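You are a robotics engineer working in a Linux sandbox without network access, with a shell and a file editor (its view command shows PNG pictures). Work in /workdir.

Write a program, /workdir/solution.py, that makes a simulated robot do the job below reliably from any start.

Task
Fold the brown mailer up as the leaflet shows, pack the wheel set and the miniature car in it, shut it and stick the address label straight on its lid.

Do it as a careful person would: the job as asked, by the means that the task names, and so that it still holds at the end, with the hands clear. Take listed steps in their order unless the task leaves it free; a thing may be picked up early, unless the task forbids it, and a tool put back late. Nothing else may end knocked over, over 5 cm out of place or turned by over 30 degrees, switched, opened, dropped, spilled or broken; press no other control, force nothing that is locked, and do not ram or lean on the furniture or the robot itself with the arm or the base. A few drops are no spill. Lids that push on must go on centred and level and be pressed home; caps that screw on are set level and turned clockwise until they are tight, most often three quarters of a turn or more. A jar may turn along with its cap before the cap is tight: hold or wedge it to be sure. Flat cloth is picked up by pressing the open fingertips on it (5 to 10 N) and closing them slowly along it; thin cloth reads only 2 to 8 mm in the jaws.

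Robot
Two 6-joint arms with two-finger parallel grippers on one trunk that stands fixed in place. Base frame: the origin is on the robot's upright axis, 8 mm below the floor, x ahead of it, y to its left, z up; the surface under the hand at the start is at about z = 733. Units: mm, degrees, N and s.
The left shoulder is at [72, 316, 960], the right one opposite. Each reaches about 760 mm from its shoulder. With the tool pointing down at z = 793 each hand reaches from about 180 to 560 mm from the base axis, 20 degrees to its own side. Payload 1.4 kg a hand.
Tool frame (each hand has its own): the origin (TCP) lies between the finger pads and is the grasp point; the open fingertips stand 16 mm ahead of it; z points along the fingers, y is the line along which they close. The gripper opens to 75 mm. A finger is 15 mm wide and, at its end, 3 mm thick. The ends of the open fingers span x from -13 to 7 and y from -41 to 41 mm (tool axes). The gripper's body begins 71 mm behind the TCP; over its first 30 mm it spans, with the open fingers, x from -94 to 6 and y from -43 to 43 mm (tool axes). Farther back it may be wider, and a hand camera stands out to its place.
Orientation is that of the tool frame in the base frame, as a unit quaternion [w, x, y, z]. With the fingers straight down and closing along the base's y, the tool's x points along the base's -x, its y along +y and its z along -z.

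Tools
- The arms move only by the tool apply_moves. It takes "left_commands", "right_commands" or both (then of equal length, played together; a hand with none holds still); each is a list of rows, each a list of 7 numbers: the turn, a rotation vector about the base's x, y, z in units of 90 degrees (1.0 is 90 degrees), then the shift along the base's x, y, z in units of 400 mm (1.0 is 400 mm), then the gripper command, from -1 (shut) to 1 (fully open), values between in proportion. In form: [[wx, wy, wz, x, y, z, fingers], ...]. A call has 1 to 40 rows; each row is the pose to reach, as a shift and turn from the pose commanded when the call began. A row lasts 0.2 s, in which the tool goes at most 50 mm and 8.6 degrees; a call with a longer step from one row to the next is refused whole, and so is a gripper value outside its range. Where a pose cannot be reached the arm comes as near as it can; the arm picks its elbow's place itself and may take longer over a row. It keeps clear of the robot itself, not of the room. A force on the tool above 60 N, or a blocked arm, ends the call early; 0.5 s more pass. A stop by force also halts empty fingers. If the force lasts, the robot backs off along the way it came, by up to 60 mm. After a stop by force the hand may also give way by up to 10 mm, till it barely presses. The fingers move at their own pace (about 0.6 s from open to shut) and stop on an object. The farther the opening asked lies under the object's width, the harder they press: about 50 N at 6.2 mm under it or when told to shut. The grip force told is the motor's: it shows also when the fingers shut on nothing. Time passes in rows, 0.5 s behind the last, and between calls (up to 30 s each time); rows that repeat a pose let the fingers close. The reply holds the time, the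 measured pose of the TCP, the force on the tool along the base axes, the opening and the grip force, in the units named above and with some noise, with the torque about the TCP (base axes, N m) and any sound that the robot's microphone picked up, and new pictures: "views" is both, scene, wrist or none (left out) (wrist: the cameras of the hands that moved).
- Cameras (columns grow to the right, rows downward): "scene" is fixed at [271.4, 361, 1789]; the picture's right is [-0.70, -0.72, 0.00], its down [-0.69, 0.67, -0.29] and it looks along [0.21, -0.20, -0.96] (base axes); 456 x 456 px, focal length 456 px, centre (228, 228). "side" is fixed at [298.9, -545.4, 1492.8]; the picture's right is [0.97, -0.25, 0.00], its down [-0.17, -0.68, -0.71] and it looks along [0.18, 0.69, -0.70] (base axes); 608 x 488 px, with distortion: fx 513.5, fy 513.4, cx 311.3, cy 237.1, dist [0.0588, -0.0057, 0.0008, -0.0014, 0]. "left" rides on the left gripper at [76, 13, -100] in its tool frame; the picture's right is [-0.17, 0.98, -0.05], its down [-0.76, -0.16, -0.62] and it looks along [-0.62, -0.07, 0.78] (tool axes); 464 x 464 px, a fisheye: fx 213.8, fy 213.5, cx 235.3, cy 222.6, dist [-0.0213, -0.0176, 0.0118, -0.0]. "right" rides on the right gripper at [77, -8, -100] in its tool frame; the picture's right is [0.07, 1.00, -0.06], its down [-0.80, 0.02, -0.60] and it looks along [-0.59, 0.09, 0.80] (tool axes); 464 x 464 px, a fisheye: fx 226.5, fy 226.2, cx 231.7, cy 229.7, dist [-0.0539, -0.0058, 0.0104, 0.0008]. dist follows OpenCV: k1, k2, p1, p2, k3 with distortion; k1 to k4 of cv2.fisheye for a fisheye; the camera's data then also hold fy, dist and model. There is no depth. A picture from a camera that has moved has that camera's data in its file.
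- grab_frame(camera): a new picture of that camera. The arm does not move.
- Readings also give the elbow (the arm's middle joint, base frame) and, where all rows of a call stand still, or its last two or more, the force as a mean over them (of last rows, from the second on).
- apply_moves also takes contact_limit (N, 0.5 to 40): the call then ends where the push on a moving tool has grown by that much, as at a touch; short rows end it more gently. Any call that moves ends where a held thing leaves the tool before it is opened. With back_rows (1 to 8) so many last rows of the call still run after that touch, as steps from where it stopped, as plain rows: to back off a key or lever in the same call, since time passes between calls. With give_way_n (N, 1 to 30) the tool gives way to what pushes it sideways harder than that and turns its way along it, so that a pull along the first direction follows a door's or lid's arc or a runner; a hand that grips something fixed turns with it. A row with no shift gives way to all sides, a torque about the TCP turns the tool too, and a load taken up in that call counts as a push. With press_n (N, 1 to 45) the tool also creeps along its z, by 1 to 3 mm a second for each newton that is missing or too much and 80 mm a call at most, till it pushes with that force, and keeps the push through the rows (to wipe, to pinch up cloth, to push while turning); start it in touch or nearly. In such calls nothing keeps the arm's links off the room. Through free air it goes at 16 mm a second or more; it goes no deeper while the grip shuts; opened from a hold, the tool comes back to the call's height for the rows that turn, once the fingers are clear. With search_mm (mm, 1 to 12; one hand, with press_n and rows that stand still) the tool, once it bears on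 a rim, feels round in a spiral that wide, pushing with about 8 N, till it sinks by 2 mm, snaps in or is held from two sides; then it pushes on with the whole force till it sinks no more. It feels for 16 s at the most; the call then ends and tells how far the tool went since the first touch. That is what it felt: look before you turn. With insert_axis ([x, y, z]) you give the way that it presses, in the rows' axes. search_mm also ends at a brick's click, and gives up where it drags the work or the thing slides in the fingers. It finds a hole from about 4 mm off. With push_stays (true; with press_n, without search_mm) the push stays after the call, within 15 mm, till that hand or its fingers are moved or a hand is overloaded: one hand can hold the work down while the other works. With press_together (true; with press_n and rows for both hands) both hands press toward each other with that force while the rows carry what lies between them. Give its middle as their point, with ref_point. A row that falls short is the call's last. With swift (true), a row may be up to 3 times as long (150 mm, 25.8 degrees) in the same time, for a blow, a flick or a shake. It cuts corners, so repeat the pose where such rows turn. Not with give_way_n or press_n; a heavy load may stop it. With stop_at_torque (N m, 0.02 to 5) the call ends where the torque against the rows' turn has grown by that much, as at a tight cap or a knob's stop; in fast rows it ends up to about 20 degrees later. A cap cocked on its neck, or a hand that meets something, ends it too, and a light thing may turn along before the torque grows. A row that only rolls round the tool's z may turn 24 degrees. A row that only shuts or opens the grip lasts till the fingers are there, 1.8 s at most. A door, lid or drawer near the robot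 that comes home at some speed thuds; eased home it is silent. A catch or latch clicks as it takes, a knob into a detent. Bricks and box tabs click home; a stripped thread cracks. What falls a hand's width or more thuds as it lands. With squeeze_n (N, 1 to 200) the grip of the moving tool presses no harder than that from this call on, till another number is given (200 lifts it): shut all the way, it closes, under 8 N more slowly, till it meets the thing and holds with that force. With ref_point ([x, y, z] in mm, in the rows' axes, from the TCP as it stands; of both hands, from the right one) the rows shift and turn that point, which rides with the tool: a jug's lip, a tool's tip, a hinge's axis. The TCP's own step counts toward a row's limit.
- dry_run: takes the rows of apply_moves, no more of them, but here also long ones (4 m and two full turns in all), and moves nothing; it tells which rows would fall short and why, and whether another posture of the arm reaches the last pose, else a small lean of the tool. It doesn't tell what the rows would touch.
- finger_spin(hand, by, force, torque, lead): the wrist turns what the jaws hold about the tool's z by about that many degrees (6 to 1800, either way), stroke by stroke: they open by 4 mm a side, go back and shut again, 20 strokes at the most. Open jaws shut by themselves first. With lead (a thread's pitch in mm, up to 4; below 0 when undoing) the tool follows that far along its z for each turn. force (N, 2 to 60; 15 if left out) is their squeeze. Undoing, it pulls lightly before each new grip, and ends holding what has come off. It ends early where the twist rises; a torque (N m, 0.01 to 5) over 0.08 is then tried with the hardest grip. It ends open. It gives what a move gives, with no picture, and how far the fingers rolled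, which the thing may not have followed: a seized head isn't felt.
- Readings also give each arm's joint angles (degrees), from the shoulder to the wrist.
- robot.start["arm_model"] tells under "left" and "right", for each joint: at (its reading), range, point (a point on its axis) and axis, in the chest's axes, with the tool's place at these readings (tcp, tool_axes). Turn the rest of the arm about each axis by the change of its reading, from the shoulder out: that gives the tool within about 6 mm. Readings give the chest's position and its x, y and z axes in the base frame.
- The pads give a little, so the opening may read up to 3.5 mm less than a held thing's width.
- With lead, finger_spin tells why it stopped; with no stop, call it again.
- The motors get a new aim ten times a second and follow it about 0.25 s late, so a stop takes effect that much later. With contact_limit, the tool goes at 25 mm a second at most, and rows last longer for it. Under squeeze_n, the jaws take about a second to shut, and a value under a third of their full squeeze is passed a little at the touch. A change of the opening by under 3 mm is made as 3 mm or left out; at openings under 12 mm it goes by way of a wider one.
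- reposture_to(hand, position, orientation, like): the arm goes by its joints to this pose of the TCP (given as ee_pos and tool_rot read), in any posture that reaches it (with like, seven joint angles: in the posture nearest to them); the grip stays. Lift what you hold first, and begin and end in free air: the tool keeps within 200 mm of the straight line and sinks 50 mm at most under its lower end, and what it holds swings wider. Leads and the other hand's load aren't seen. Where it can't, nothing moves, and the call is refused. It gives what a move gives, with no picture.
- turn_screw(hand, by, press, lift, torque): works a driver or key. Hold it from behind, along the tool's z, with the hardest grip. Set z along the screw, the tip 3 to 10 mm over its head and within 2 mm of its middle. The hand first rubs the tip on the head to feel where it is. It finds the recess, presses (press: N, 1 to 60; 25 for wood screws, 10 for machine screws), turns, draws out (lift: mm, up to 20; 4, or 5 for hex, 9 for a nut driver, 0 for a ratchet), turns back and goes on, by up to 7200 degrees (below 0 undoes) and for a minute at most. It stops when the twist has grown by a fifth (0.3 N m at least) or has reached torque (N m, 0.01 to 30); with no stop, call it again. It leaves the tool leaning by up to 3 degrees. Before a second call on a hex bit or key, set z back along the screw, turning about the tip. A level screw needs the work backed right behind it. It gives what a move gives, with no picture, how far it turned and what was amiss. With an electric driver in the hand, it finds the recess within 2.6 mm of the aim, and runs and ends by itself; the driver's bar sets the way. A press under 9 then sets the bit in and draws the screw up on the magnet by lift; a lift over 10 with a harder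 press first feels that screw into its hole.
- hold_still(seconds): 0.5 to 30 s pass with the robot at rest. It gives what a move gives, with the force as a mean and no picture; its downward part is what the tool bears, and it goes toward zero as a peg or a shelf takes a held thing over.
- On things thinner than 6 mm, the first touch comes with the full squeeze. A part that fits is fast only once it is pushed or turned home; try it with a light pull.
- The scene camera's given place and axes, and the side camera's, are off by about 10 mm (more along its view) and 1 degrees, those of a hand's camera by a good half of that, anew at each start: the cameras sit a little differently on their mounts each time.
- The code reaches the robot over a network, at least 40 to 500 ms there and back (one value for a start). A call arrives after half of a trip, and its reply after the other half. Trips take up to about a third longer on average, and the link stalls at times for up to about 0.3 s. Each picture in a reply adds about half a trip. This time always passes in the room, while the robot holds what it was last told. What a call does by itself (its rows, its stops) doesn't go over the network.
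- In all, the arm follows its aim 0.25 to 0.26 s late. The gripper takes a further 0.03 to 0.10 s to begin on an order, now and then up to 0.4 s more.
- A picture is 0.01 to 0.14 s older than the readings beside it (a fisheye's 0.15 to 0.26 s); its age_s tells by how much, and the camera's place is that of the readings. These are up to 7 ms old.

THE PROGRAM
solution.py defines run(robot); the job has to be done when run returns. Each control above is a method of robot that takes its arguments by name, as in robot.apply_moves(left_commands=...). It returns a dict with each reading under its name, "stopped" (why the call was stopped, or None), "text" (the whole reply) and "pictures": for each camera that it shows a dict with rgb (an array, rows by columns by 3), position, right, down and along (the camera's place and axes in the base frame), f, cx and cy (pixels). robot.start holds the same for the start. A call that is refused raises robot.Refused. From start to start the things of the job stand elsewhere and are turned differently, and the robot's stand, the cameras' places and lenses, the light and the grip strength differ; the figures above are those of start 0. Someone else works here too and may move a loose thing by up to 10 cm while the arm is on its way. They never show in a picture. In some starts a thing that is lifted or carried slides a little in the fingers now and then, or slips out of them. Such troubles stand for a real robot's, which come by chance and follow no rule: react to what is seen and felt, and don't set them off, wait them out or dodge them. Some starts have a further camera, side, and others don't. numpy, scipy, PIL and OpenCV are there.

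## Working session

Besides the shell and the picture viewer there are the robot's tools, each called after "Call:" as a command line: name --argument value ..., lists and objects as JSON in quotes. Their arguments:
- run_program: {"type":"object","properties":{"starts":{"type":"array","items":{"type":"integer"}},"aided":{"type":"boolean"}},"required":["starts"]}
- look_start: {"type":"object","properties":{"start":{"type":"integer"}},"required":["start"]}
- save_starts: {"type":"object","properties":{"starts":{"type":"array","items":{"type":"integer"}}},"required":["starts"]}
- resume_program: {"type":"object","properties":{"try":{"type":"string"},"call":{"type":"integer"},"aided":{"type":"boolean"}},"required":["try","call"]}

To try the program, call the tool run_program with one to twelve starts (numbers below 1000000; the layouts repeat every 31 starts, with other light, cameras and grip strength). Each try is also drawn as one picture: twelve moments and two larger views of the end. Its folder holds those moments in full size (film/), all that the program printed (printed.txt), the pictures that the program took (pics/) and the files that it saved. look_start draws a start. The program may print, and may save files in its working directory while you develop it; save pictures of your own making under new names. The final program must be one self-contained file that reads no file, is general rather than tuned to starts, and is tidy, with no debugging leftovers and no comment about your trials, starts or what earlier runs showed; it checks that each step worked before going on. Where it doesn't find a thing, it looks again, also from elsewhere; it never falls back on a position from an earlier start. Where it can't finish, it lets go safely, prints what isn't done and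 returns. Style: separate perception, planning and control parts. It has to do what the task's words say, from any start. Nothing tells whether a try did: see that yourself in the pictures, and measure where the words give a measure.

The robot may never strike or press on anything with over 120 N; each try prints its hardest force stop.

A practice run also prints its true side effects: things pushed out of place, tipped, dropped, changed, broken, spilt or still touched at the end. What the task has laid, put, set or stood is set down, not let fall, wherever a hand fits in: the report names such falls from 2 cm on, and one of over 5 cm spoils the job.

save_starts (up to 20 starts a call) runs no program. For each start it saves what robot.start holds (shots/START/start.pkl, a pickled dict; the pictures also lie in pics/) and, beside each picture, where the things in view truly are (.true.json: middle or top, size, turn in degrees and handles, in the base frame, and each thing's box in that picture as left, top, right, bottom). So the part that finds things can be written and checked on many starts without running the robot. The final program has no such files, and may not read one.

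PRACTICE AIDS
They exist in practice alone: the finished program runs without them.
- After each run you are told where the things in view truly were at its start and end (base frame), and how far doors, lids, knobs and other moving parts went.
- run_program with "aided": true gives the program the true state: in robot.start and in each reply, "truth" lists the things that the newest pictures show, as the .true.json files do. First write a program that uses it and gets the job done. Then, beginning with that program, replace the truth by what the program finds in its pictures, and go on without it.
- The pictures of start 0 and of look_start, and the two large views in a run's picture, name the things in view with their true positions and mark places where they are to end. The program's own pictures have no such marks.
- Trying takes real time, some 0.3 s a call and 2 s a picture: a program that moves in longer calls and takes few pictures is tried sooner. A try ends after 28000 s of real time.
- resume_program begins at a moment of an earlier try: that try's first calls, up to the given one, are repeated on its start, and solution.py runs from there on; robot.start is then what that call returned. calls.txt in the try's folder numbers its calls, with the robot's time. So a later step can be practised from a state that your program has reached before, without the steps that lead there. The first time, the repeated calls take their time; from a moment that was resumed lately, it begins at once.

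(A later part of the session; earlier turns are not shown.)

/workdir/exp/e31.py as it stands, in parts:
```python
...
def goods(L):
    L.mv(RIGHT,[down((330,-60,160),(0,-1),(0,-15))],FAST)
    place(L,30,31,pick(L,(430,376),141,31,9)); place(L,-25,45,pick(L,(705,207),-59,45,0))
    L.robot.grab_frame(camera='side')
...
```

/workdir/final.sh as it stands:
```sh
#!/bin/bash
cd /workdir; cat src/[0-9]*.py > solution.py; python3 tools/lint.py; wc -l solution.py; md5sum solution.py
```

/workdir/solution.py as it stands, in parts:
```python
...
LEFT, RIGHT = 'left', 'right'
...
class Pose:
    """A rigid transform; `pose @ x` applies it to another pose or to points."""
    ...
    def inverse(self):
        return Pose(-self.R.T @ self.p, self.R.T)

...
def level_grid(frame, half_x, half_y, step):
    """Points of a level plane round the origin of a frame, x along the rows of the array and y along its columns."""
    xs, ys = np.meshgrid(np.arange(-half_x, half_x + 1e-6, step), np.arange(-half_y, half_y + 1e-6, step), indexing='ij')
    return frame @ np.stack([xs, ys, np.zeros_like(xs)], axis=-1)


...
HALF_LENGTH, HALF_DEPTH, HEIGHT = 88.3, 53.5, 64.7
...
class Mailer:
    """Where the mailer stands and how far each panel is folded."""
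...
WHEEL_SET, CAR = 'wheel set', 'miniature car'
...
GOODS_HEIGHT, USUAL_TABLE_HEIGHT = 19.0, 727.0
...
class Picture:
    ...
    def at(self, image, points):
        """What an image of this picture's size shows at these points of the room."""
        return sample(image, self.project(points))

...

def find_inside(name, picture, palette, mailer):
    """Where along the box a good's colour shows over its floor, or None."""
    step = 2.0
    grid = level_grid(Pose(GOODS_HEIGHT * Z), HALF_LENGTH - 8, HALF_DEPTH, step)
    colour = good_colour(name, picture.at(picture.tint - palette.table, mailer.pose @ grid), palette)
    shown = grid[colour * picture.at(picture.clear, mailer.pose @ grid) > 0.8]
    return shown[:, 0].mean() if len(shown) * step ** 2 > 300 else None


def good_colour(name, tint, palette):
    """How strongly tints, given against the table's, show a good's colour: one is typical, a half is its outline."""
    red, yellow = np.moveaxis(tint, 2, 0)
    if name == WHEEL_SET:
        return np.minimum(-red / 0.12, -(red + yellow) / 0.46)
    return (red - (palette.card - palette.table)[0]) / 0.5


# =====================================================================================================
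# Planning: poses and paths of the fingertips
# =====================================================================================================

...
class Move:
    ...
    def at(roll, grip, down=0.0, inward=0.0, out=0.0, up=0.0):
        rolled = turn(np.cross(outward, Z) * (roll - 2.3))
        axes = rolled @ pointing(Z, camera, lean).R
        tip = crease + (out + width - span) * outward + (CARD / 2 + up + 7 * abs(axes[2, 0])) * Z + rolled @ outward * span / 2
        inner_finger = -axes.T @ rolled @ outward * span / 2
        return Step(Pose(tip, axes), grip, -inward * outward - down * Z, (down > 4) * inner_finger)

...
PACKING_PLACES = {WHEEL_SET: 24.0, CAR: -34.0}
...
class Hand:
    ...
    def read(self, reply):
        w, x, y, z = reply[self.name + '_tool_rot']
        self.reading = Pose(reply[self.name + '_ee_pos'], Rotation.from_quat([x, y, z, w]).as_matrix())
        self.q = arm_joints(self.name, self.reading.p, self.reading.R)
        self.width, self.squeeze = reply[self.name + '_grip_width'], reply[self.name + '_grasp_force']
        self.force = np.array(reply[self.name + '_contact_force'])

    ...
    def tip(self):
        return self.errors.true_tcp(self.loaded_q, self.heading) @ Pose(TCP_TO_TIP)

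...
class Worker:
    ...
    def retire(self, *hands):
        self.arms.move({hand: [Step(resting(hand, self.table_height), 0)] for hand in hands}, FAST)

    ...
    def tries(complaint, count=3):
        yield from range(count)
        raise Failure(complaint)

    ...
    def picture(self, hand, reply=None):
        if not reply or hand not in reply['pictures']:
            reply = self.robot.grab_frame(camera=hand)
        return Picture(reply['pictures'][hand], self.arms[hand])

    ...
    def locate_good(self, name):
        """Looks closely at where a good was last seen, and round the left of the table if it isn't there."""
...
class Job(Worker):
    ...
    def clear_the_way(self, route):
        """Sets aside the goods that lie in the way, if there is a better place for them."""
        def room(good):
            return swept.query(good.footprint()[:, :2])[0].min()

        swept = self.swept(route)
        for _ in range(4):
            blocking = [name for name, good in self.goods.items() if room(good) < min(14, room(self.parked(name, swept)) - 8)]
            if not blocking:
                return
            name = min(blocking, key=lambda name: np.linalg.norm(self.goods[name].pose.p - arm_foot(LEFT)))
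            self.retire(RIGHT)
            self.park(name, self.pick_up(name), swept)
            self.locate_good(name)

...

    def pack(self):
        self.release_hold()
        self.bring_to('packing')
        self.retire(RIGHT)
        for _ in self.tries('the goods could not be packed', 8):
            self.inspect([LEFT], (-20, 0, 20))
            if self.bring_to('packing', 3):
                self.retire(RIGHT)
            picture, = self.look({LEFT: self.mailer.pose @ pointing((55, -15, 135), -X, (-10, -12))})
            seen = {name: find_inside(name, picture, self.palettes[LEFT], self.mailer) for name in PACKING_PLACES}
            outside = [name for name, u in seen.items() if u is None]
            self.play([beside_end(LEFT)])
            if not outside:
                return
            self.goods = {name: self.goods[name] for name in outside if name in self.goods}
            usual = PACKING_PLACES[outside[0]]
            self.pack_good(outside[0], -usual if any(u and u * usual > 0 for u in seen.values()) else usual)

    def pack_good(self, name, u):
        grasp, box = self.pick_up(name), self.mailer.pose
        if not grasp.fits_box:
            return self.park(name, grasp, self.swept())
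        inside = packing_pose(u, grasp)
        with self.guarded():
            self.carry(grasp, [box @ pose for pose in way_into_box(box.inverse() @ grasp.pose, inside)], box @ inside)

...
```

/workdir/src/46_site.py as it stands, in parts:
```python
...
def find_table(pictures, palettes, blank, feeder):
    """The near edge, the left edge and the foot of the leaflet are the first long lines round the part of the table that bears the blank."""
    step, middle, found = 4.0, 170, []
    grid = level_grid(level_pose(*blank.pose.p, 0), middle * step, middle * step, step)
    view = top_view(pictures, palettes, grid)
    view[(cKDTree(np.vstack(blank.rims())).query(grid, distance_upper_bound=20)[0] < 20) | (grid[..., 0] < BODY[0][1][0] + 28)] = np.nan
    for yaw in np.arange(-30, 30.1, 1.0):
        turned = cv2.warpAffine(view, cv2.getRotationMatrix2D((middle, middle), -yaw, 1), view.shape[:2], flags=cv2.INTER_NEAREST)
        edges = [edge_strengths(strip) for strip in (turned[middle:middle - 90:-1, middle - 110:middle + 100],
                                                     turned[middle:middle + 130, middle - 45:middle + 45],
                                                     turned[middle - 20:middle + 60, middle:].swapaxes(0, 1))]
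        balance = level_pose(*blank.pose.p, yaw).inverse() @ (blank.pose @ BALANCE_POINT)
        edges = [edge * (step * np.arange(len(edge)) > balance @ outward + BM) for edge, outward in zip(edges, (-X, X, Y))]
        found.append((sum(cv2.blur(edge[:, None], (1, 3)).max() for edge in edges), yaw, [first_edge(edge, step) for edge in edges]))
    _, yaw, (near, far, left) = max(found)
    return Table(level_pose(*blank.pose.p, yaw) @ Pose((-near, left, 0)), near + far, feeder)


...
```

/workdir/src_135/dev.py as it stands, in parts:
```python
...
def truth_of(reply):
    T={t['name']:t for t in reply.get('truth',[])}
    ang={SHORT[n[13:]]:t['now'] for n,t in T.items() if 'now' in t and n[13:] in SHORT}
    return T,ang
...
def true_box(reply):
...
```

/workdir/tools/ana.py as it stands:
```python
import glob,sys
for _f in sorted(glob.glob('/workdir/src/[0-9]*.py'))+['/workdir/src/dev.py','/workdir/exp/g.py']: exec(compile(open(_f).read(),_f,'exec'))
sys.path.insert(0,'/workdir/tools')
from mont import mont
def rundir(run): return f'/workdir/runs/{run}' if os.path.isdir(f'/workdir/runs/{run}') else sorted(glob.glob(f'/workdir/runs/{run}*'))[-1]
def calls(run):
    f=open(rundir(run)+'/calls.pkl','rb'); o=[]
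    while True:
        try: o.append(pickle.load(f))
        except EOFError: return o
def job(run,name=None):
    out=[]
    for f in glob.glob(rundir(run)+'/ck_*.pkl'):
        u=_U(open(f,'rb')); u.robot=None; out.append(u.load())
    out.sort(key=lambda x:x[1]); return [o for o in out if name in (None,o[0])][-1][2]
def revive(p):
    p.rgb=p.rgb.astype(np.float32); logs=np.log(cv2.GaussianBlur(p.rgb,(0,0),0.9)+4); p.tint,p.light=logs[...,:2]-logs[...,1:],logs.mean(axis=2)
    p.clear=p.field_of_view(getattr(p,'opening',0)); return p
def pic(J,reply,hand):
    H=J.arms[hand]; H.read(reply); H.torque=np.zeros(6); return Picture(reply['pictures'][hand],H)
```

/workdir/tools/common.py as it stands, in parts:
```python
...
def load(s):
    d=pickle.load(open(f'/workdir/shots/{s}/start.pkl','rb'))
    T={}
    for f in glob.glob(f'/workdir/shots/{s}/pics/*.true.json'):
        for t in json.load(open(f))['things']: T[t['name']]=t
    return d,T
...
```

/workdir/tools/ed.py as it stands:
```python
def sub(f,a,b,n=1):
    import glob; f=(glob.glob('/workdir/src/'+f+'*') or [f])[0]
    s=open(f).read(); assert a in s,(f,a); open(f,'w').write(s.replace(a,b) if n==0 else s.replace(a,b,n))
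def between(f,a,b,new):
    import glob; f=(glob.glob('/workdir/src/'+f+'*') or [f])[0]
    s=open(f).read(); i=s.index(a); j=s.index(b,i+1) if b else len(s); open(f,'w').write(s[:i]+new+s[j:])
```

```bash
cd /workdir && python3 - <<'E'
exec(open('tools/ed.py').read())
sub('46_','balance @ outward + BM','balance @ outward + 70')
sub('46_','''"""The near edge, the left edge and the foot of the leaflet are the first long lines round the part of the table that bears the blank."""''','''"""The near edge, the left edge and the foot of the leaflet are the first long lines well away from the blank's balance point."""''')
between('46_','def find_inside','def good_colour','''def find_inside(name, picture, palette, mailer):
    """Where along the box a good's colour shows over its floor, or None."""
    step = 2.0
    grid = level_grid(Pose(GOODS_HEIGHT * Z), HALF_LENGTH - 8, HALF_DEPTH, step)
    if name == CAR:
        colour = red_in_shade(picture.at(picture.rgb, mailer.pose @ grid))
    else:
        colour = good_colour(name, picture.at(picture.tint - palette.table, mailer.pose @ grid), palette)
    shown = grid[colour * picture.at(picture.clear, mailer.pose @ grid) > 0.8]
    return shown[:, 0].mean() if len(shown) * step ** 2 > 300 else None


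def red_in_shade(view):
    """How much redder each point is than the card round it, by both hue and tint, since shaded card has a red tint too."""
    red, green, blue = np.moveaxis(cv2.blur(view, (4, 4)), 2, 0)
    hue, tint = (red - green) / np.maximum(red - np.minimum(green, blue), 12), np.log((red + 4) / (green + 4))
    return np.minimum((hue - np.median(hue[red >= blue])) / 0.24, (tint - np.median(tint[red >= blue])) / 0.32)


''')
sub('70_','''        self.retire(RIGHT)
        for _ in self.tries('the goods could not be packed', 8):''','''        self.retire(RIGHT)
        overlooked = []
        for _ in self.tries('the goods could not be packed', 8):''')
sub('70_','''    def pack(self):
''','''    def pack(self):
        """A good that doesn't show in the box is searched for, and may turn out to lie there after all."""
''')
sub('70_','''if u is None]
''','''if u is None and name not in overlooked]
''')
sub('70_','''            usual = PACKING_PLACES[outside[0]]
            self.pack_good(outside[0], -usual if any(u and u * usual > 0 for u in seen.values()) else usual)
''','''            name, usual = outside[0], PACKING_PLACES[outside[0]]
            if np.all(np.abs(self.mailer.pose.inverse() @ self.locate_good(name).pose.p) < (HALF_LENGTH, HALF_DEPTH, HEIGHT)):
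                overlooked.append(name)
            else:
                self.pack_good(name, -usual if any(u and u * usual > 0 for u in seen.values()) else usual)
''')
E
cat > /tmp/f6.py <<'E'
exec(open('/workdir/tools/ana.py').read())
for run in ('132_start226',):
    J=job(run,'pack'); C=calls(run)
    for n,(name,kw,r) in enumerate(C):
        if n>280 and 'left' in r.get('pictures',{}) and 'left_ee_pos' in r and 'brown mailer' in truth_of(r)[0]:
            box=J.W@true_box(r); H=J.arms[LEFT]; H.read(r)
            if np.linalg.norm(box.inverse()@H.tip.p-(55,-15,135))<15:
                p=pic(J,r,LEFT); print(n,[find_inside(k,p,J.palettes[LEFT],Mailer(box)) for k in PACKING_PLACES])
    for g in job(run,'roll_right_wall').goods.values(): print(np.all(np.abs(J.mailer.pose.inverse() @ g.pose.p) < (HALF_LENGTH, HALF_DEPTH, HEIGHT)))
print([ (ins[1],int(((red_in_shade(rgb)*clear)>.8).sum())) for run,ins,rgb,t,clear,tab,card in pickle.load(open('/tmp/inside.pkl','rb')) if (ins[1] and ((red_in_shade(rgb)*clear)>.8).sum()<330) or (not ins[1] and ((red_in_shade(rgb)*clear)>.8).sum()>25)])
E
python3 /tmp/f6.py; ./final.sh; awk 'length>150' solution.py | wc -l; sed -n '/    def pack(self)/,/def pack_good/p' solution.py
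```

```text
332 [None, None]
351 [np.float64(18.621875000000003), None]
370 [np.float64(18.512623274161736), np.float64(-33.54528301886793)]
False
False
[]
2553 solution.py
bf6332f2a662aa18b4fb5cf2aaec4165  solution.py
1
    def pack(self):
        """A good that doesn't show in the box is searched for, and may turn out to lie there after all."""
        self.release_hold()
        self.bring_to('packing')
        self.retire(RIGHT)
        overlooked = []
        for _ in self.tries('the goods could not be packed', 8):
            self.inspect([LEFT], (-20, 0, 20))
            if self.bring_to('packing', 3):
                self.retire(RIGHT)
            picture, = self.look({LEFT: self.mailer.pose @ pointing((55, -15, 135), -X, (-10, -12))})
            seen = {name: find_inside(name, picture, self.palettes[LEFT], self.mailer) for name in PACKING_PLACES}
            outside = [name for name, u in seen.items() if u is None and name not in overlooked]
            self.play([beside_end(LEFT)])
            if not outside:
                return
            self.goods = {name: self.goods[name] for name in outside if name in self.goods}
            name, usual = outside[0], PACKING_PLACES[outside[0]]
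            if np.all(np.abs(self.mailer.pose.inverse() @ self.locate_good(name).pose.p) < (HALF_LENGTH, HALF_DEPTH, HEIGHT)):
                overlooked.append(name)
            else:
                self.pack_good(name, -usual if any(u and u * usual > 0 for u in seen.values()) else usual)

    def pack_good(self, name, u):
```

```bash
cd /workdir && cp -r src src_138; md5sum solution.py
```

```text
bf6332f2a662aa18b4fb5cf2aaec4165  solution.py
```

Call:
run_program --starts '[342,320,321,322,323,324,325,326,327,328,329]'

```text
start 342: the program ran to its end; ended at 1412 s after 593 calls; force stops 0; side effects: none; picture: runs/138_start342/film.png
truly, at the start (base frame, mm): brown mailer middle [363.0, 183.0, 727.0], turned 138.0 degrees; wheel set middle [241.0, 414.0, 734.0], turned 87.0 degrees; brown mailer inside top [360.0, 180.0, 729.0], turned 138.0 degrees; miniature car middle [379.0, 397.0, 735.0], turned -36.0 degrees; address label middle [514.0, -137.0, 801.0], turned -84.0 degrees; brown mailer lid middle [249.0, 59.0, 727.0], turned to -0.0 degrees (shut 90.0, open 0.0); brown mailer tuck flap middle [195.0, 0.0, 727.0], turned to -0.0 degrees (shut 90.0, open 0.0); brown mailer left lid wing middle [323.0, -9.0, 727.0], turned to 0.0 degrees (shut 90.0, open 0.0); brown mailer back wall middle [305.0, 121.0, 727.0], turned to -0.0 degrees (shut 90.0, open 0.0); brown mailer right lid wing middle [175.0, 127.0, 727.0], turned to 0.0 degrees (shut 90.0, open 0.0); brown mailer left back ear middle [386.0, 48.0, 727.0], turned to 0.0 degrees (shut 90.0, open 0.0); brown mailer right front ear middle [339.0, 318.0, 727.0], turned to -0.0 degrees (shut 90.0, open 0.0); brown mailer right wall top middle [248.0, 288.0, 727.0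], turned to 0.0 degrees (shut 90.0, open 0.0); brown mailer right outer wall middle [274.0, 264.0, 727.0], turned to -0.0 degrees (shut 90.0, open 0.0); brown mailer right back ear middle [226.0, 195.0, 727.0], turned to 0.0 degrees (shut 90.0, open 0.0); brown mailer right inner wall middle [223.0, 311.0, 727.0], turned to 0.0 degrees (shut 90.0, open 0.0)
truly, at the end (base frame, mm): brown mailer middle [407.0, 104.0, 727.0], turned -93.0 degrees; wheel set middle [403.0, 83.0, 737.0], turned -4.0 degrees; brown mailer inside top [411.0, 104.0, 729.0], turned -93.0 degrees; miniature car middle [407.0, 139.0, 738.0], turned -4.0 degrees; address label middle [402.0, 104.0, 789.0], turned -92.0 degrees; lemon jelly jar middle [389.0, -557.0, 758.0], turned -49.0 degrees; cherry jelly jar middle [404.0, -641.0, 758.0], turned -83.0 degrees; grape jelly jar middle [478.0, -542.0, 758.0], turned -100.0 degrees; mint jelly jar middle [492.0, -626.0, 758.0], turned -32.0 degrees; brown mailer left wall top middle [411.0, 189.0, 790.0], turned to 89.0 degrees (shut 90.0, open 0.0); brown mailer left front ear middle [381.0, 190.0, 758.0], turned to 89.5 degrees (shut 90.0, open 0.0); brown mailer left outer wall middle [411.0, 192.0, 759.0], turned to 89.6 degrees (shut 90.0, open 0.0); brown mailer left inner wall middle [411.0, 185.0, 759.0], turned to 90.4 degrees (shut 90.0, open 0.0); brown mailer left lid wing middle [412.0, 179.0, 765.0], turned to 93.6 degrees (shut 90.0, open 0.0); brown mailer left back ear middle [441.0, 187.0, 757.0], turned to 89.5 degrees (shut 90.0, open 0.0); jelly jar lid middle [570.0, -547.0, 732.0], turned -80.0 degrees
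truly, parts that move: brown mailer lid turns from 90 (shut) to 0 (open) degrees: -0 at the start, -28 to 91.5 on the way, 91.4 at the end; brown mailer tuck flap turns from 90 (shut) to 0 (open) degrees: -0 at the start, -57.8 to 119.9 on the way, 88.2 at the end; brown mailer left lid wing turns from 90 (shut) to 0 (open) degrees: 0 at the start, -6.4 to 162.4 on the way, 93.6 at the end; brown mailer back wall turns from 90 (shut) to 0 (open) degrees: -0 at the start, -0.1 to 156.3 on the way, 91.2 at the end; brown mailer right lid wing turns from 90 (shut) to 0 (open) degrees: 0 at the start, 0 to 160.2 on the way, 93.2 at the end; brown mailer left back ear turns from 90 (shut) to 0 (open) degrees: 0 at the start, -63 to 168 on the way, 89.5 at the end; brown mailer right front ear turns from 90 (shut) to 0 (open) degrees: -0 at the start, -34.7 to 172 on the way, 89.9 at the end; brown mailer right wall top turns from 90 (shut) to 0 (open) degrees: 0 at the start, 0 to 90.9 on the way, 89.7 at the end

start 320: the program ran to its end; ended at 1306 s after 518 calls; force stops 1, the hardest at 60 N; side effects: none; picture: runs/138_start320/film.png
truly, at the start (base frame, mm): brown mailer middle [396.0, -80.0, 716.0], turned -57.0 degrees; wheel set middle [470.0, 171.0, 724.0], turned 60.0 degrees; brown mailer inside top [400.0, -78.0, 718.0], turned -57.0 degrees; miniature car middle [594.0, 277.0, 725.0], turned -48.0 degrees; address label middle [545.0, -347.0, 790.0], turned -119.0 degrees; brown mailer left inner wall middle [294.0, 79.0, 716.0], turned to 0.0 degrees (shut 90.0, open 0.0); brown mailer left wall top middle [313.0, 50.0, 716.0], turned to -0.0 degrees (shut 90.0, open 0.0); brown mailer left outer wall middle [331.0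, 21.0, 716.0], turned to -0.0 degrees (shut 90.0, open 0.0); brown mailer left back ear middle [408.0, 56.0, 716.0], turned to 0.0 degrees (shut 90.0, open 0.0); brown mailer front wall middle [325.0, -126.0, 716.0], turned to 0.0 degrees (shut 90.0, open 0.0); brown mailer left front ear middle [267.0, -34.0, 716.0], turned to -0.0 degrees (shut 90.0, open 0.0); brown mailer right front ear middle [385.0, -217.0, 716.0], turned to -0.0 degrees (shut 90.0, open 0.0); brown mailer left lid wing middle [484.0, 95.0, 716.0], turned to 0.0 degrees (shut 90.0, open 0.0); brown mailer back wall middle [468.0, -34.0, 716.0], turned to -0.0 degrees (shut 90.0, open 0.0); brown mailer right outer wall middle [461.0, -181.0, 716.0], turned to -0.0 degrees (shut 90.0, open 0.0); brown mailer right wall top middle [480.0, -211.0, 716.0], turned to 0.0 degrees (shut 90.0, open 0.0)
truly, at the end (base frame, mm): brown mailer middle [419.0, 97.0, 716.0], turned -90.0 degrees; wheel set middle [417.0, 74.0, 727.0], turned 179.0 degrees; brown mailer inside top [423.0, 97.0, 718.0], turned -90.0 degrees; miniature car middle [414.0, 132.0, 728.0], turned -2.0 degrees; address label middle [419.0, 96.0, 779.0], turned -90.0 degrees; lemon jelly jar middle [285.0, -743.0, 747.0], turned -65.0 degrees; crate cover middle [149.0, 809.0, 794.0], its own corners [[-136.0, 534.0, 795.0], [361.0, 488.0, 794.0], [434.0, 1083.0, 794.0], [-63.0, 1129.0, 794.0]], 100% lying open; grape jelly jar middle [374.0, -753.0, 747.0], turned -116.0 degrees; peach jelly jar middle [431.0, -715.0, 747.0], turned -140.0 degrees; cherry jelly jar middle [276.0, -827.0, 747.0], turned -99.0 degrees; brown mailer left wall top middle [419.0, 182.0, 780.0], turned to 89.4 degrees (shut 90.0, open 0.0); brown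 mailer left front ear middle [389.0, 182.0, 747.0], turned to 89.5 degrees (shut 90.0, open 0.0); mint jelly jar middle [365.0, -837.0, 747.0], turned -48.0 degrees; label feeder middle [583.0, -368.0, 752.0], turned -119.0 degrees; brown mailer left outer wall middle [419.0, 185.0, 748.0], turned to 89.6 degrees (shut 90.0, open 0.0); jelly jar lid middle [462.0, -782.0, 721.0], turned -96.0 degrees
truly, parts that move: brown mailer left inner wall turns from 90 (shut) to 0 (open) degrees: 0 at the start, -0.2 to 109.8 on the way, 89.9 at the end; brown mailer left wall top turns from 90 (shut) to 0 (open) degrees: -0 at the start, -2.2 to 91.4 on the way, 89.4 at the end; brown mailer left outer wall turns from 90 (shut) to 0 (open) degrees: -0 at the start, -0.1 to 90.6 on the way, 89.6 at the end; brown mailer left back ear turns from 90 (shut) to 0 (open) degrees: 0 at the start, -48.6 to 165.6 on the way, 89.5 at the end; brown mailer front wall turns from 90 (shut) to 0 (open) degrees: 0 at the start, 0 to 154.8 on the way, 89.2 at the end; brown mailer left front ear turns from 90 (shut) to 0 (open) degrees: -0 at the start, -56.1 to 172 on the way, 89.5 at the end; brown mailer right front ear turns from 90 (shut) to 0 (open) degrees: -0 at the start, -56.1 to 172 on the way, 90 at the end; brown mailer left lid wing turns from 90 (shut) to 0 (open) degrees: 0 at the start, -6.7 to 163.5 on the way, 95.2 at the end
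Backing off: stopped in row 7 (right hand): the force on the tool passed its limit at 60 N (the readings are from after the stop); the commanded pose is now the measured one

start 321: the program ran to its end; ended at 1551 s after 543 calls; force stops 0; side effects: none; picture: runs/138_start321/film.png
truly, at the start (base frame, mm): brown mailer middle [360.0, -154.0, 720.0], turned -109.0 degrees; wheel set middle [396.0, 145.0, 728.0], turned 57.0 degrees; brown mailer inside top [363.0, -155.0, 721.0], turned -109.0 degrees; miniature car middle [509.0, 190.0, 729.0], turned -18.0 degrees; address label middle [409.0, -500.0, 794.0], turned -131.0 degrees; brown mailer left front ear middle [316.0, -24.0, 720.0], turned to -0.0 degrees (shut 90.0, open 0.0); brown mailer left wall top middle [410.0, -7.0, 720.0], turned to 0.0 degrees (shut 90.0, open 0.0); brown mailer left outer wall middle [399.0, -40.0, 720.0], turned to -0.0 degrees (shut 90.0, open 0.0); brown mailer left inner wall middle [421.0, 25.0, 720.0], turned to 0.0 degrees (shut 90.0, open 0.0); brown mailer front wall middle [280.0, -126.0, 720.0], turned to 0.0 degrees (shut 90.0, open 0.0); brown mailer right outer wall middle [321.0, -267.0, 720.0], turned to -0.0 degrees (shut 90.0, open 0.0); brown mailer right front ear middle [245.0, -229.0, 720.0], turned to -0.0 degrees (shut 90.0, open 0.0); brown mailer right wall top middle [310.0, -300.0, 720.0], turned to 0.0 degrees (shut 90.0, open 0.0); brown mailer right back ear middle [404.0, -283.0, 720.0], turned to 0.0 degrees (shut 90.0, open 0.0); brown mailer right inner wall middle [298.0, -332.0, 720.0], turned to 0.0 degrees (shut 90.0, open 0.0); brown mailer back wall middle [440.0, -181.0, 720.0], turned to -0.0 degrees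 (shut 90.0, open 0.0)
truly, at the end (base frame, mm): brown mailer middle [407.0, 95.0, 720.0], turned -91.0 degrees; wheel set middle [407.0, 75.0, 731.0], turned 179.0 degrees; brown mailer inside top [411.0, 95.0, 721.0], turned -91.0 degrees; miniature car middle [403.0, 133.0, 732.0], turned -1.0 degrees; address label middle [407.0, 96.0, 782.0], turned -90.0 degrees; label feeder middle [442.0, -528.0, 756.0], turned -131.0 degrees; lemon jelly jar middle [218.0, -753.0, 750.0], turned -90.0 degrees; grape jelly jar middle [303.0, -754.0, 750.0], turned -148.0 degrees; crate cover middle [191.0, 800.0, 797.0], its own corners [[-117.0, 550.0, 799.0], [375.0, 461.0, 797.0], [499.0, 1048.0, 797.0], [7.0, 1137.0, 798.0]], 100% lying open; peach jelly jar middle [418.0, -745.0, 750.0], turned -52.0 degrees; cherry jelly jar middle [177.0, -842.0, 750.0], turned -104.0 degrees; brown mailer left wall top middle [408.0, 180.0, 783.0], turned to 88.8 degrees (shut 90.0, open 0.0); brown mailer left front ear middle [378.0, 180.0, 750.0], turned to 89.5 degrees (shut 90.0, open 0.0); jelly jar lid middle [366.0, -812.0, 724.0], turned -101.0 degrees; mint jelly jar middle [265.0, -859.0, 750.0], turned -53.0 degrees; brown mailer left outer wall middle [408.0, 183.0, 752.0], turned to 89.6 degrees (shut 90.0, open 0.0)
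truly, parts that move: brown mailer left front ear turns from 90 (shut) to 0 (open) degrees: -0 at the start, -74.2 to 172 on the way, 89.5 at the end; brown mailer left wall top turns from 90 (shut) to 0 (open) degrees: 0 at the start, 0 to 93.4 on the way, 88.8 at the end; brown mailer left outer wall turns from 90 (shut) to 0 (open) degrees: -0 at the start, -0.1 to 90.7 on the way, 89.6 at the end; brown mailer left inner wall turns from 90 (shut) to 0 (open) degrees: 0 at the start, -0.4 to 110.4 on the way, 90.6 at the end; brown mailer front wall turns from 90 (shut) to 0 (open) degrees: 0 at the start, 0 to 159.9 on the way, 89.2 at the end; brown mailer right outer wall turns from 90 (shut) to 0 (open) degrees: -0 at the start, -0.1 to 90.5 on the way, 89.6 at the end; brown mailer right front ear turns from 90 (shut) to 0 (open) degrees: -0 at the start, -74.2 to 172 on the way, 90 at the end; brown mailer right wall top turns from 90 (shut) to 0 (open) degrees: 0 at the start, 0 to 91 on the way, 89.8 at the end

start 322: the program ran to its end; ended at 1460 s after 537 calls; force stops 0; side effects: none; picture: runs/138_start322/film.png
truly, at the start (base frame, mm): brown mailer middle [364.0, 28.0, 731.0], turned -102.0 degrees; wheel set middle [583.0, 153.0, 739.0], turned 135.0 degrees; brown mailer inside top [368.0, 27.0, 732.0], turned -102.0 degrees; miniature car middle [521.0, 295.0, 739.0], turned 24.0 degrees; address label middle [413.0, -444.0, 805.0], turned -90.0 degrees; brown mailer right inner wall middle [324.0, -157.0, 731.0], turned to 0.0 degrees (shut 90.0, open 0.0); brown mailer right wall top middle [331.0, -123.0, 731.0], turned to 0.0 degrees (shut 90.0, open 0.0); brown mailer right outer wall middle [338.0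, -89.0, 731.0], turned to -0.0 degrees (shut 90.0, open 0.0); brown mailer right front ear middle [259.0, -60.0, 731.0], turned to -0.0 degrees (shut 90.0, open 0.0); brown mailer right back ear middle [423.0, -96.0, 731.0], turned to 0.0 degrees (shut 90.0, open 0.0); brown mailer front wall middle [281.0, 46.0, 731.0], turned to 0.0 degrees (shut 90.0, open 0.0); brown mailer right lid wing middle [507.0, -105.0, 731.0], turned to 0.0 degrees (shut 90.0, open 0.0); brown mailer back wall middle [447.0, 10.0, 731.0], turned to -0.0 degrees (shut 90.0, open 0.0); brown mailer left inner wall middle [404.0, 213.0, 731.0], turned to 0.0 degrees (shut 90.0, open 0.0); brown mailer lid middle [528.0, -7.0, 731.0], turned to -0.0 degrees (shut 90.0, open 0.0); crate cover middle [221.0, 889.0, 808.0], its own corners [[-101.0, 656.0, 810.0], [385.0, 541.0, 808.0], [542.0, 1120.0, 808.0], [55.0, 1236.0, 809.0]], 100% lying open
truly, at the end (base frame, mm): brown mailer middle [421.0, 86.0, 731.0], turned -90.0 degrees; wheel set middle [417.0, 64.0, 742.0], turned 179.0 degrees; brown mailer inside top [425.0, 86.0, 732.0], turned -90.0 degrees; miniature car middle [421.0, 120.0, 742.0], turned -1.0 degrees; address label middle [421.0, 87.0, 793.0], turned -90.0 degrees; grape jelly jar middle [222.0, -689.0, 761.0], turned -124.0 degrees; lemon jelly jar middle [135.0, -667.0, 761.0], turned -73.0 degrees; peach jelly jar middle [389.0, -648.0, 761.0], turned -106.0 degrees; label feeder middle [456.0, -444.0, 767.0], turned -90.0 degrees; jelly jar lid middle [305.0, -731.0, 735.0], turned -104.0 degrees; mint jelly jar middle [201.0, -771.0, 761.0], turned -56.0 degrees; cherry jelly jar middle [114.0, -749.0, 761.0], turned -107.0 degrees; jelly jar lid middle [286.0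, -803.0, 735.0], turned -104.0 degrees; brown mailer left wall top middle [421.0, 171.0, 794.0], turned to 89.9 degrees (shut 90.0, open 0.0); crate cover middle [221.0, 889.0, 808.0], its own corners [[-101.0, 656.0, 810.0], [385.0, 541.0, 808.0], [542.0, 1120.0, 808.0], [55.0, 1236.0, 809.0]], 100% lying open; brown mailer left front ear middle [391.0, 171.0, 761.0], turned to 89.5 degrees (shut 90.0, open 0.0)
truly, parts that move: brown mailer right inner wall turns from 90 (shut) to 0 (open) degrees: 0 at the start, -0.4 to 109.2 on the way, 85.6 at the end; brown mailer right wall top turns from 90 (shut) to 0 (open) degrees: 0 at the start, -3.5 to 98.2 on the way, 93.8 at the end; brown mailer right outer wall turns from 90 (shut) to 0 (open) degrees: -0 at the start, -0.5 to 90.6 on the way, 89.6 at the end; brown mailer right front ear turns from 90 (shut) to 0 (open) degrees: -0 at the start, -70.9 to 171.9 on the way, 89.5 at the end; brown mailer right back ear turns from 90 (shut) to 0 (open) degrees: 0 at the start, -54.3 to 167 on the way, 89.5 at the end; brown mailer front wall turns from 90 (shut) to 0 (open) degrees: 0 at the start, 0 to 158.9 on the way, 89.3 at the end; brown mailer right lid wing turns from 90 (shut) to 0 (open) degrees: 0 at the start, 0 to 160.3 on the way, 93.6 at the end; brown mailer back wall turns from 90 (shut) to 0 (open) degrees: -0 at the start, -0.1 to 153.8 on the way, 91.1 at the end

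start 323: the program ran to its end; ended at 1661 s after 609 calls; force stops 0; side effects: none; picture: runs/138_start323/film.png
truly, at the start (base frame, mm): brown mailer middle [559.0, 182.0, 733.0], turned 76.0 degrees; wheel set middle [706.0, 407.0, 740.0], turned -8.0 degrees; brown mailer inside top [555.0, 183.0, 734.0], turned 76.0 degrees; miniature car middle [394.0, 456.0, 740.0], turned 45.0 degrees; address label middle [549.0, -189.0, 806.0], turned -86.0 degrees; brown mailer tuck flap middle [318.0, 241.0, 733.0], turned to -0.0 degrees (shut 90.0, open 0.0); brown mailer left lid wing middle [371.0, 125.0, 733.0], turned to 0.0 degrees (shut 90.0, open 0.0); brown mailer lid middle [395.0, 222.0, 733.0], turned to -0.0 degrees (shut 90.0, open 0.0); brown mailer right lid wing middle [419.0, 320.0, 733.0], turned to 0.0 degrees (shut 90.0, open 0.0); brown mailer left back ear middle [452.0, 97.0, 733.0], turned to 0.0 degrees (shut 90.0, open 0.0); brown mailer back wall middle [476.0, 203.0, 733.0], turned to -0.0 degrees (shut 90.0, open 0.0); brown mailer left inner wall middle [514.0, -1.0, 733.0], turned to 0.0 degrees (shut 90.0, open 0.0); brown mailer right back ear middle [503.0, 308.0, 733.0], turned to 0.0 degrees (shut 90.0, open 0.0); brown mailer left wall top middle [522.0, 32.0, 733.0], turned to 0.0 degrees (shut 90.0, open 0.0); brown mailer left outer wall middle [530.0, 66.0, 733.0], turned to -0.0 degrees (shut 90.0, open 0.0); brown mailer right outer wall middle [587.0, 299.0, 733.0], turned to -0.0 degrees (shut 90.0, open 0.0)
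truly, at the end (base frame, mm): brown mailer middle [413.0, 118.0, 733.0], turned -90.0 degrees; wheel set middle [411.0, 98.0, 743.0], turned 0.0 degrees; brown mailer inside top [417.0, 118.0, 734.0], turned -90.0 degrees; miniature car middle [411.0, 155.0, 743.0], turned 0.0 degrees; address label middle [412.0, 117.0, 795.0], turned -90.0 degrees; lemon jelly jar middle [500.0, -501.0, 763.0], turned -66.0 degrees; brown mailer left wall top middle [412.0, 204.0, 796.0], turned to 90.6 degrees (shut 90.0, open 0.0); brown mailer left front ear middle [382.0, 203.0, 763.0], turned to 89.5 degrees (shut 90.0, open 0.0); brown mailer left outer wall middle [412.0, 207.0, 764.0], turned to 89.6 degrees (shut 90.0, open 0.0); brown mailer left inner wall middle [412.0, 200.0, 765.0], turned to 88.8 degrees (shut 90.0, open 0.0); brown mailer left lid wing middle [414.0, 194.0, 770.0], turned to 93.6 degrees (shut 90.0, open 0.0); brown mailer left back ear middle [442.0, 204.0, 762.0], turned to 89.5 degrees (shut 90.0, open 0.0)
truly, parts that move: brown mailer tuck flap turns from 90 (shut) to 0 (open) degrees: -0 at the start, -53 to 121.2 on the way, 88.2 at the end; brown mailer left lid wing turns from 90 (shut) to 0 (open) degrees: 0 at the start, -5.3 to 161.2 on the way, 93.6 at the end; brown mailer lid turns from 90 (shut) to 0 (open) degrees: -0 at the start, -26.4 to 91.5 on the way, 91.4 at the end; brown mailer right lid wing turns from 90 (shut) to 0 (open) degrees: 0 at the start, 0 to 159.7 on the way, 93 at the end; brown mailer left back ear turns from 90 (shut) to 0 (open) degrees: 0 at the start, -62.9 to 165.9 on the way, 89.5 at the end; brown mailer back wall turns from 90 (shut) to 0 (open) degrees: -0 at the start, -0 to 156.4 on the way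, 91.1 at the end; brown mailer left inner wall turns from 90 (shut) to 0 (open) degrees: 0 at the start, 0 to 110.6 on the way, 88.8 at the end; brown mailer right back ear turns from 90 (shut) to 0 (open) degrees: 0 at the start, -62.9 to 165.2 on the way, 89.5 at the end

start 324: the program ran to its end; ended at 1387 s after 514 calls; force stops 0; side effects: none; picture: runs/138_start324/film.png
truly, at the start (base frame, mm): brown mailer middle [472.0, 39.0, 736.0], turned 95.0 degrees; wheel set middle [547.0, 334.0, 743.0], turned -2.0 degrees; brown mailer inside top [468.0, 39.0, 737.0], turned 95.0 degrees; miniature car middle [265.0, 401.0, 745.0], turned 156.0 degrees; address label middle [510.0, -289.0, 810.0], turned -52.0 degrees; brown mailer left lid wing middle [313.0, -76.0, 736.0], turned to 0.0 degrees (shut 90.0, open 0.0); brown mailer right lid wing middle [294.0, 123.0, 736.0], turned to 0.0 degrees (shut 90.0, open 0.0); brown mailer tuck flap middle [225.0, 16.0, 736.0], turned to -0.0 degrees (shut 90.0, open 0.0); brown mailer lid middle [304.0, 23.0, 736.0], turned to -0.0 degrees (shut 90.0, open 0.0); brown mailer right back ear middle [378.0, 139.0, 736.0], turned to 0.0 degrees (shut 90.0, open 0.0); brown mailer left back ear middle [399.0, -77.0, 736.0], turned to 0.0 degrees (shut 90.0, open 0.0); brown mailer back wall middle [387.0, 31.0, 736.0], turned to -0.0 degrees (shut 90.0, open 0.0); brown mailer right wall top middle [457.0, 193.0, 736.0], turned to 0.0 degrees (shut 90.0, open 0.0); brown mailer right outer wall middle [460.0, 159.0, 736.0], turned to -0.0 degrees (shut 90.0, open 0.0); brown mailer right inner wall middle [454.0, 227.0, 736.0], turned to 0.0 degrees (shut 90.0, open 0.0); brown mailer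 left outer wall middle [483.0, -80.0, 736.0], turned to -0.0 degrees (shut 90.0, open 0.0)
truly, at the end (base frame, mm): brown mailer middle [416.0, 172.0, 736.0], turned -80.0 degrees; wheel set middle [416.0, 152.0, 746.0], turned 9.0 degrees; brown mailer inside top [420.0, 172.0, 737.0], turned -80.0 degrees; miniature car middle [401.0, 209.0, 748.0], turned -172.0 degrees; address label middle [416.0, 173.0, 798.0], turned -81.0 degrees; brown mailer left wall top middle [402.0, 256.0, 799.0], turned to 91.0 degrees (shut 90.0, open 0.0); brown mailer left front ear middle [372.0, 251.0, 766.0], turned to 89.5 degrees (shut 90.0, open 0.0); brown mailer left outer wall middle [401.0, 259.0, 768.0], turned to 89.6 degrees (shut 90.0, open 0.0); brown mailer left inner wall middle [402.0, 252.0, 768.0], turned to 88.3 degrees (shut 90.0, open 0.0); brown mailer left lid wing middle [405.0, 247.0, 773.0], turned to 93.4 degrees (shut 90.0, open 0.0); lemon jelly jar middle [483.0, -657.0, 766.0], turned -48.0 degrees; brown mailer left back ear middle [431.0, 261.0, 766.0], turned to 89.5 degrees (shut 90.0, open 0.0); brown mailer lid middle [416.0, 172.0, 797.0], turned to 91.4 degrees (shut 90.0, open 0.0); brown mailer front wall middle [363.0, 163.0, 767.0], turned to 89.3 degrees (shut 90.0, open 0.0); brown mailer tuck flap middle [366.0, 163.0, 766.0], turned to 88.2 degrees (shut 90.0, open 0.0); cherry jelly jar middle [499.0, -741.0, 766.0], turned -82.0 degrees
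truly, parts that move: brown mailer left lid wing turns from 90 (shut) to 0 (open) degrees: 0 at the start, -5.5 to 160.7 on the way, 93.4 at the end; brown mailer right lid wing turns from 90 (shut) to 0 (open) degrees: 0 at the start, 0 to 162.9 on the way, 94.5 at the end; brown mailer tuck flap turns from 90 (shut) to 0 (open) degrees: -0 at the start, -56.6 to 123.7 on the way, 88.2 at the end; brown mailer lid turns from 90 (shut) to 0 (open) degrees: -0 at the start, -24.2 to 91.5 on the way, 91.4 at the end; brown mailer right back ear turns from 90 (shut) to 0 (open) degrees: 0 at the start, -58.2 to 165.2 on the way, 89.5 at the end; brown mailer left back ear turns from 90 (shut) to 0 (open) degrees: 0 at the start, -58.2 to 166.1 on the way, 89.5 at the end; brown mailer back wall turns from 90 (shut) to 0 (open) degrees: -0 at the start, -0 to 154.9 on the way, 91.1 at the end; brown mailer right wall top turns from 90 (shut) to 0 (open) degrees: 0 at the start, 0 to 97.9 on the way, 93.6 at the end

start 325: the program ran to its end; ended at 1494 s after 544 calls; force stops 0; side effects: none; picture: runs/138_start325/film.png
truly, at the start (base frame, mm): brown mailer middle [425.0, 127.0, 728.0], turned -52.0 degrees; wheel set middle [589.0, 448.0, 735.0], turned -33.0 degrees; brown mailer inside top [428.0, 130.0, 730.0], turned -52.0 degrees; miniature car middle [353.0, 408.0, 737.0], turned 24.0 degrees; address label middle [516.0, -210.0, 802.0], turned -79.0 degrees; brown mailer front wall middle [358.0, 75.0, 728.0], turned to 0.0 degrees (shut 90.0, open 0.0); brown mailer right front ear middle [426.0, -10.0, 728.0], turned to -0.0 degrees (shut 90.0, open 0.0); brown mailer left front ear middle [292.0, 160.0, 728.0], turned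 to -0.0 degrees (shut 90.0, open 0.0); brown mailer left inner wall middle [307.0, 275.0, 728.0], turned to 0.0 degrees (shut 90.0, open 0.0); brown mailer left wall top middle [329.0, 249.0, 728.0], turned to 0.0 degrees (shut 90.0, open 0.0); brown mailer left outer wall middle [350.0, 221.0, 728.0], turned to -0.0 degrees (shut 90.0, open 0.0); brown mailer left back ear middle [423.0, 264.0, 728.0], turned to 0.0 degrees (shut 90.0, open 0.0); brown mailer right outer wall middle [499.0, 33.0, 728.0], turned to -0.0 degrees (shut 90.0, open 0.0); brown mailer right wall top middle [521.0, 6.0, 728.0], turned to 0.0 degrees (shut 90.0, open 0.0); brown mailer left lid wing middle [495.0, 310.0, 728.0], turned to 0.0 degrees (shut 90.0, open 0.0); brown mailer right inner wall middle [542.0, -21.0, 728.0], turned to 0.0 degrees (shut 90.0, open 0.0)
truly, at the end (base frame, mm): brown mailer middle [415.0, 104.0, 728.0], turned -89.0 degrees; wheel set middle [410.0, 83.0, 738.0], turned 1.0 degrees; brown mailer inside top [419.0, 104.0, 730.0], turned -89.0 degrees; miniature car middle [412.0, 140.0, 740.0], turned 0.0 degrees; address label middle [415.0, 105.0, 791.0], turned -89.0 degrees; brown mailer left wall top middle [413.0, 189.0, 791.0], turned to 89.9 degrees (shut 90.0, open 0.0); brown mailer left front ear middle [383.0, 189.0, 759.0], turned to 89.5 degrees (shut 90.0, open 0.0); cherry jelly jar middle [577.0, -549.0, 759.0], turned -80.0 degrees; brown mailer left outer wall middle [413.0, 193.0, 760.0], turned to 89.6 degrees (shut 90.0, open 0.0); brown mailer left inner wall middle [413.0, 186.0, 760.0], turned to 89.4 degrees (shut 90.0, open 0.0); brown mailer left lid wing middle [415.0, 180.0, 766.0], turned to 94.0 degrees (shut 90.0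, open 0.0); brown mailer left back ear middle [442.0, 190.0, 758.0], turned to 89.5 degrees (shut 90.0, open 0.0); lemon jelly jar middle [617.0, -503.0, 759.0], turned -63.0 degrees
truly, parts that move: brown mailer front wall turns from 90 (shut) to 0 (open) degrees: 0 at the start, 0 to 159.4 on the way, 89.2 at the end; brown mailer right front ear turns from 90 (shut) to 0 (open) degrees: -0 at the start, -72.7 to 172 on the way, 89.8 at the end; brown mailer left front ear turns from 90 (shut) to 0 (open) degrees: -0 at the start, -72.7 to 171.9 on the way, 89.5 at the end; brown mailer left inner wall turns from 90 (shut) to 0 (open) degrees: 0 at the start, -0.2 to 110.1 on the way, 89.4 at the end; brown mailer left wall top turns from 90 (shut) to 0 (open) degrees: 0 at the start, 0 to 93.3 on the way, 89.9 at the end; brown mailer left outer wall turns from 90 (shut) to 0 (open) degrees: -0 at the start, -0.1 to 90.7 on the way, 89.6 at the end; brown mailer left back ear turns from 90 (shut) to 0 (open) degrees: 0 at the start, -54.4 to 168.3 on the way, 89.5 at the end; brown mailer right outer wall turns from 90 (shut) to 0 (open) degrees: -0 at the start, -0.1 to 90.6 on the way, 89.6 at the end

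start 326: the program ran to its end; ended at 1321 s after 542 calls; force stops 0; side effects: none; picture: runs/138_start326/film.png
truly, at the start (base frame, mm): brown mailer middle [341.0, -96.0, 727.0], turned -107.0 degrees; wheel set middle [421.0, 283.0, 734.0], turned -32.0 degrees; brown mailer inside top [345.0, -97.0, 728.0], turned -107.0 degrees; miniature car middle [472.0, 126.0, 736.0], turned -130.0 degrees; address label middle [402.0, -372.0, 800.0], turned -72.0 degrees; brown mailer left inner wall middle [395.0, 85.0, 727.0], turned to 0.0 degrees (shut 90.0, open 0.0); brown mailer left front ear middle [292.0, 32.0, 727.0], turned to -0.0 degrees (shut 90.0, open 0.0); brown mailer left wall top middle [385.0, 53.0, 727.0], turned to 0.0 degrees (shut 90.0, open 0.0); brown mailer left outer wall middle [375.0, 19.0, 727.0], turned to -0.0 degrees (shut 90.0, open 0.0); brown mailer right outer wall middle [306.0, -211.0, 727.0], turned to -0.0 degrees (shut 90.0, open 0.0); brown mailer right back ear middle [390.0, -224.0, 727.0], turned to 0.0 degrees (shut 90.0, open 0.0); brown mailer right wall top middle [296.0, -244.0, 727.0], turned to 0.0 degrees (shut 90.0, open 0.0); brown mailer right inner wall middle [286.0, -277.0, 727.0], turned to 0.0 degrees (shut 90.0, open 0.0); brown mailer back wall middle [422.0, -120.0, 727.0], turned to -0.0 degrees (shut 90.0, open 0.0); brown mailer right front ear middle [230.0, -176.0, 727.0], turned to -0.0 degrees (shut 90.0, open 0.0); brown mailer right lid wing middle [473.0, -240.0, 727.0], turned to 0.0 degrees (shut 90.0, open 0.0)
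truly, at the end (base frame, mm): brown mailer middle [438.0, 150.0, 727.0], turned -80.0 degrees; wheel set middle [439.0, 129.0, 737.0], turned 10.0 degrees; brown mailer inside top [442.0, 151.0, 728.0], turned -80.0 degrees; miniature car middle [423.0, 185.0, 739.0], turned -170.0 degrees; address label middle [438.0, 149.0, 789.0], turned -81.0 degrees; grape jelly jar middle [335.0, -711.0, 757.0], turned -138.0 degrees; label feeder middle [443.0, -358.0, 763.0], turned -72.0 degrees; lemon jelly jar middle [257.0, -758.0, 757.0], turned -24.0 degrees; cherry jelly jar middle [209.0, -797.0, 757.0], turned -104.0 degrees; brown mailer left wall top middle [424.0, 234.0, 790.0], turned to 89.6 degrees (shut 90.0, open 0.0); crate cover middle [213.0, 845.0, 804.0], its own corners [[-93.0, 592.0, 806.0], [399.0, 507.0, 804.0], [519.0, 1095.0, 804.0], [27.0, 1180.0, 804.0]], 100% lying open; brown mailer left front ear middle [394.0, 229.0, 757.0], turned to 89.5 degrees (shut 90.0, open 0.0); peach jelly jar middle [468.0, -716.0, 757.0], turned -127.0 degrees; mint jelly jar middle [297.0, -814.0, 757.0], turned -53.0 degrees; brown mailer left outer wall middle [423.0, 237.0, 758.0], turned to 89.6 degrees (shut 90.0, open 0.0); brown mailer left inner wall middle [425.0, 230.0, 759.0], turned to 89.7 degrees (shut 90.0, open 0.0)
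truly, parts that move: brown mailer left inner wall turns from 90 (shut) to 0 (open) degrees: 0 at the start, -0.1 to 110.3 on the way, 89.7 at the end; brown mailer left front ear turns from 90 (shut) to 0 (open) degrees: -0 at the start, -73.8 to 172 on the way, 89.5 at the end; brown mailer left wall top turns from 90 (shut) to 0 (open) degrees: 0 at the start, 0 to 91.8 on the way, 89.6 at the end; brown mailer left outer wall turns from 90 (shut) to 0 (open) degrees: -0 at the start, -0.1 to 90.7 on the way, 89.6 at the end; brown mailer right outer wall turns from 90 (shut) to 0 (open) degrees: -0 at the start, -0.1 to 90.6 on the way, 89.6 at the end; brown mailer right back ear turns from 90 (shut) to 0 (open) degrees: 0 at the start, -52.4 to 168.7 on the way, 90 at the end; brown mailer right wall top turns from 90 (shut) to 0 (open) degrees: 0 at the start, 0 to 92.2 on the way, 91.1 at the end; brown mailer right inner wall turns from 90 (shut) to 0 (open) degrees: 0 at the start, 0 to 122.7 on the way, 88.3 at the end

start 327: the program ran to its end; ended at 1247 s after 494 calls; force stops 0; side effects: none; picture: runs/138_start327/film.png
truly, at the start (base frame, mm): brown mailer middle [489.0, -57.0, 732.0], turned 47.0 degrees; wheel set middle [468.0, 274.0, 739.0], turned -106.0 degrees; brown mailer inside top [486.0, -54.0, 734.0], turned 47.0 degrees; miniature car middle [522.0, 161.0, 742.0], turned 103.0 degrees; address label middle [579.0, -485.0, 806.0], turned -102.0 degrees; brown mailer left wall top middle [383.0, -170.0, 732.0], turned to 0.0 degrees (shut 90.0, open 0.0); brown mailer left inner wall middle [360.0, -195.0, 732.0], turned to 0.0 degrees (shut 90.0, open 0.0); brown mailer left outer wall middle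 [407.0, -144.0, 732.0], turned to -0.0 degrees (shut 90.0, open 0.0); brown mailer left back ear middle [353.0, -79.0, 732.0], turned to 0.0 degrees (shut 90.0, open 0.0); brown mailer left front ear middle [476.0, -193.0, 732.0], turned to -0.0 degrees (shut 90.0, open 0.0); brown mailer tuck flap middle [307.0, 112.0, 732.0], turned to -0.0 degrees (shut 90.0, open 0.0); brown mailer left lid wing middle [297.0, -15.0, 732.0], turned to 0.0 degrees (shut 90.0, open 0.0); brown mailer lid middle [365.0, 58.0, 732.0], turned to -0.0 degrees (shut 90.0, open 0.0); brown mailer back wall middle [426.0, 1.0, 732.0], turned to -0.0 degrees (shut 90.0, open 0.0); brown mailer right lid wing middle [433.0, 132.0, 732.0], turned to 0.0 degrees (shut 90.0, open 0.0); brown mailer front wall middle [551.0, -114.0, 732.0], turned to 0.0 degrees (shut 90.0, open 0.0)
truly, at the end (base frame, mm): brown mailer middle [420.0, 95.0, 732.0], turned -90.0 degrees; wheel set middle [417.0, 73.0, 742.0], turned 179.0 degrees; brown mailer inside top [424.0, 95.0, 734.0], turned -90.0 degrees; miniature car middle [411.0, 131.0, 745.0], turned -180.0 degrees; address label middle [420.0, 95.0, 795.0], turned -90.0 degrees; crate cover middle [222.0, 782.0, 810.0], its own corners [[-60.0, 502.0, 811.0], [438.0, 463.0, 810.0], [503.0, 1059.0, 810.0], [5.0, 1098.0, 810.0]], 100% lying open; lemon jelly jar middle [377.0, -769.0, 763.0], turned -64.0 degrees; brown mailer left wall top middle [420.0, 180.0, 796.0], turned to 88.7 degrees (shut 90.0, open 0.0); brown mailer left front ear middle [390.0, 180.0, 763.0], turned to 89.5 degrees (shut 90.0, open 0.0); grape jelly jar middle [467.0, -777.0, 763.0], turned -115.0 degrees; brown mailer left outer wall middle [420.0, 184.0, 764.0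], turned to 89.6 degrees (shut 90.0, open 0.0); brown mailer left inner wall middle [420.0, 177.0, 765.0], turned to 90.6 degrees (shut 90.0, open 0.0); brown mailer left lid wing middle [421.0, 171.0, 770.0], turned to 93.9 degrees (shut 90.0, open 0.0); cherry jelly jar middle [369.0, -853.0, 763.0], turned -98.0 degrees; label feeder middle [621.0, -493.0, 768.0], turned -102.0 degrees
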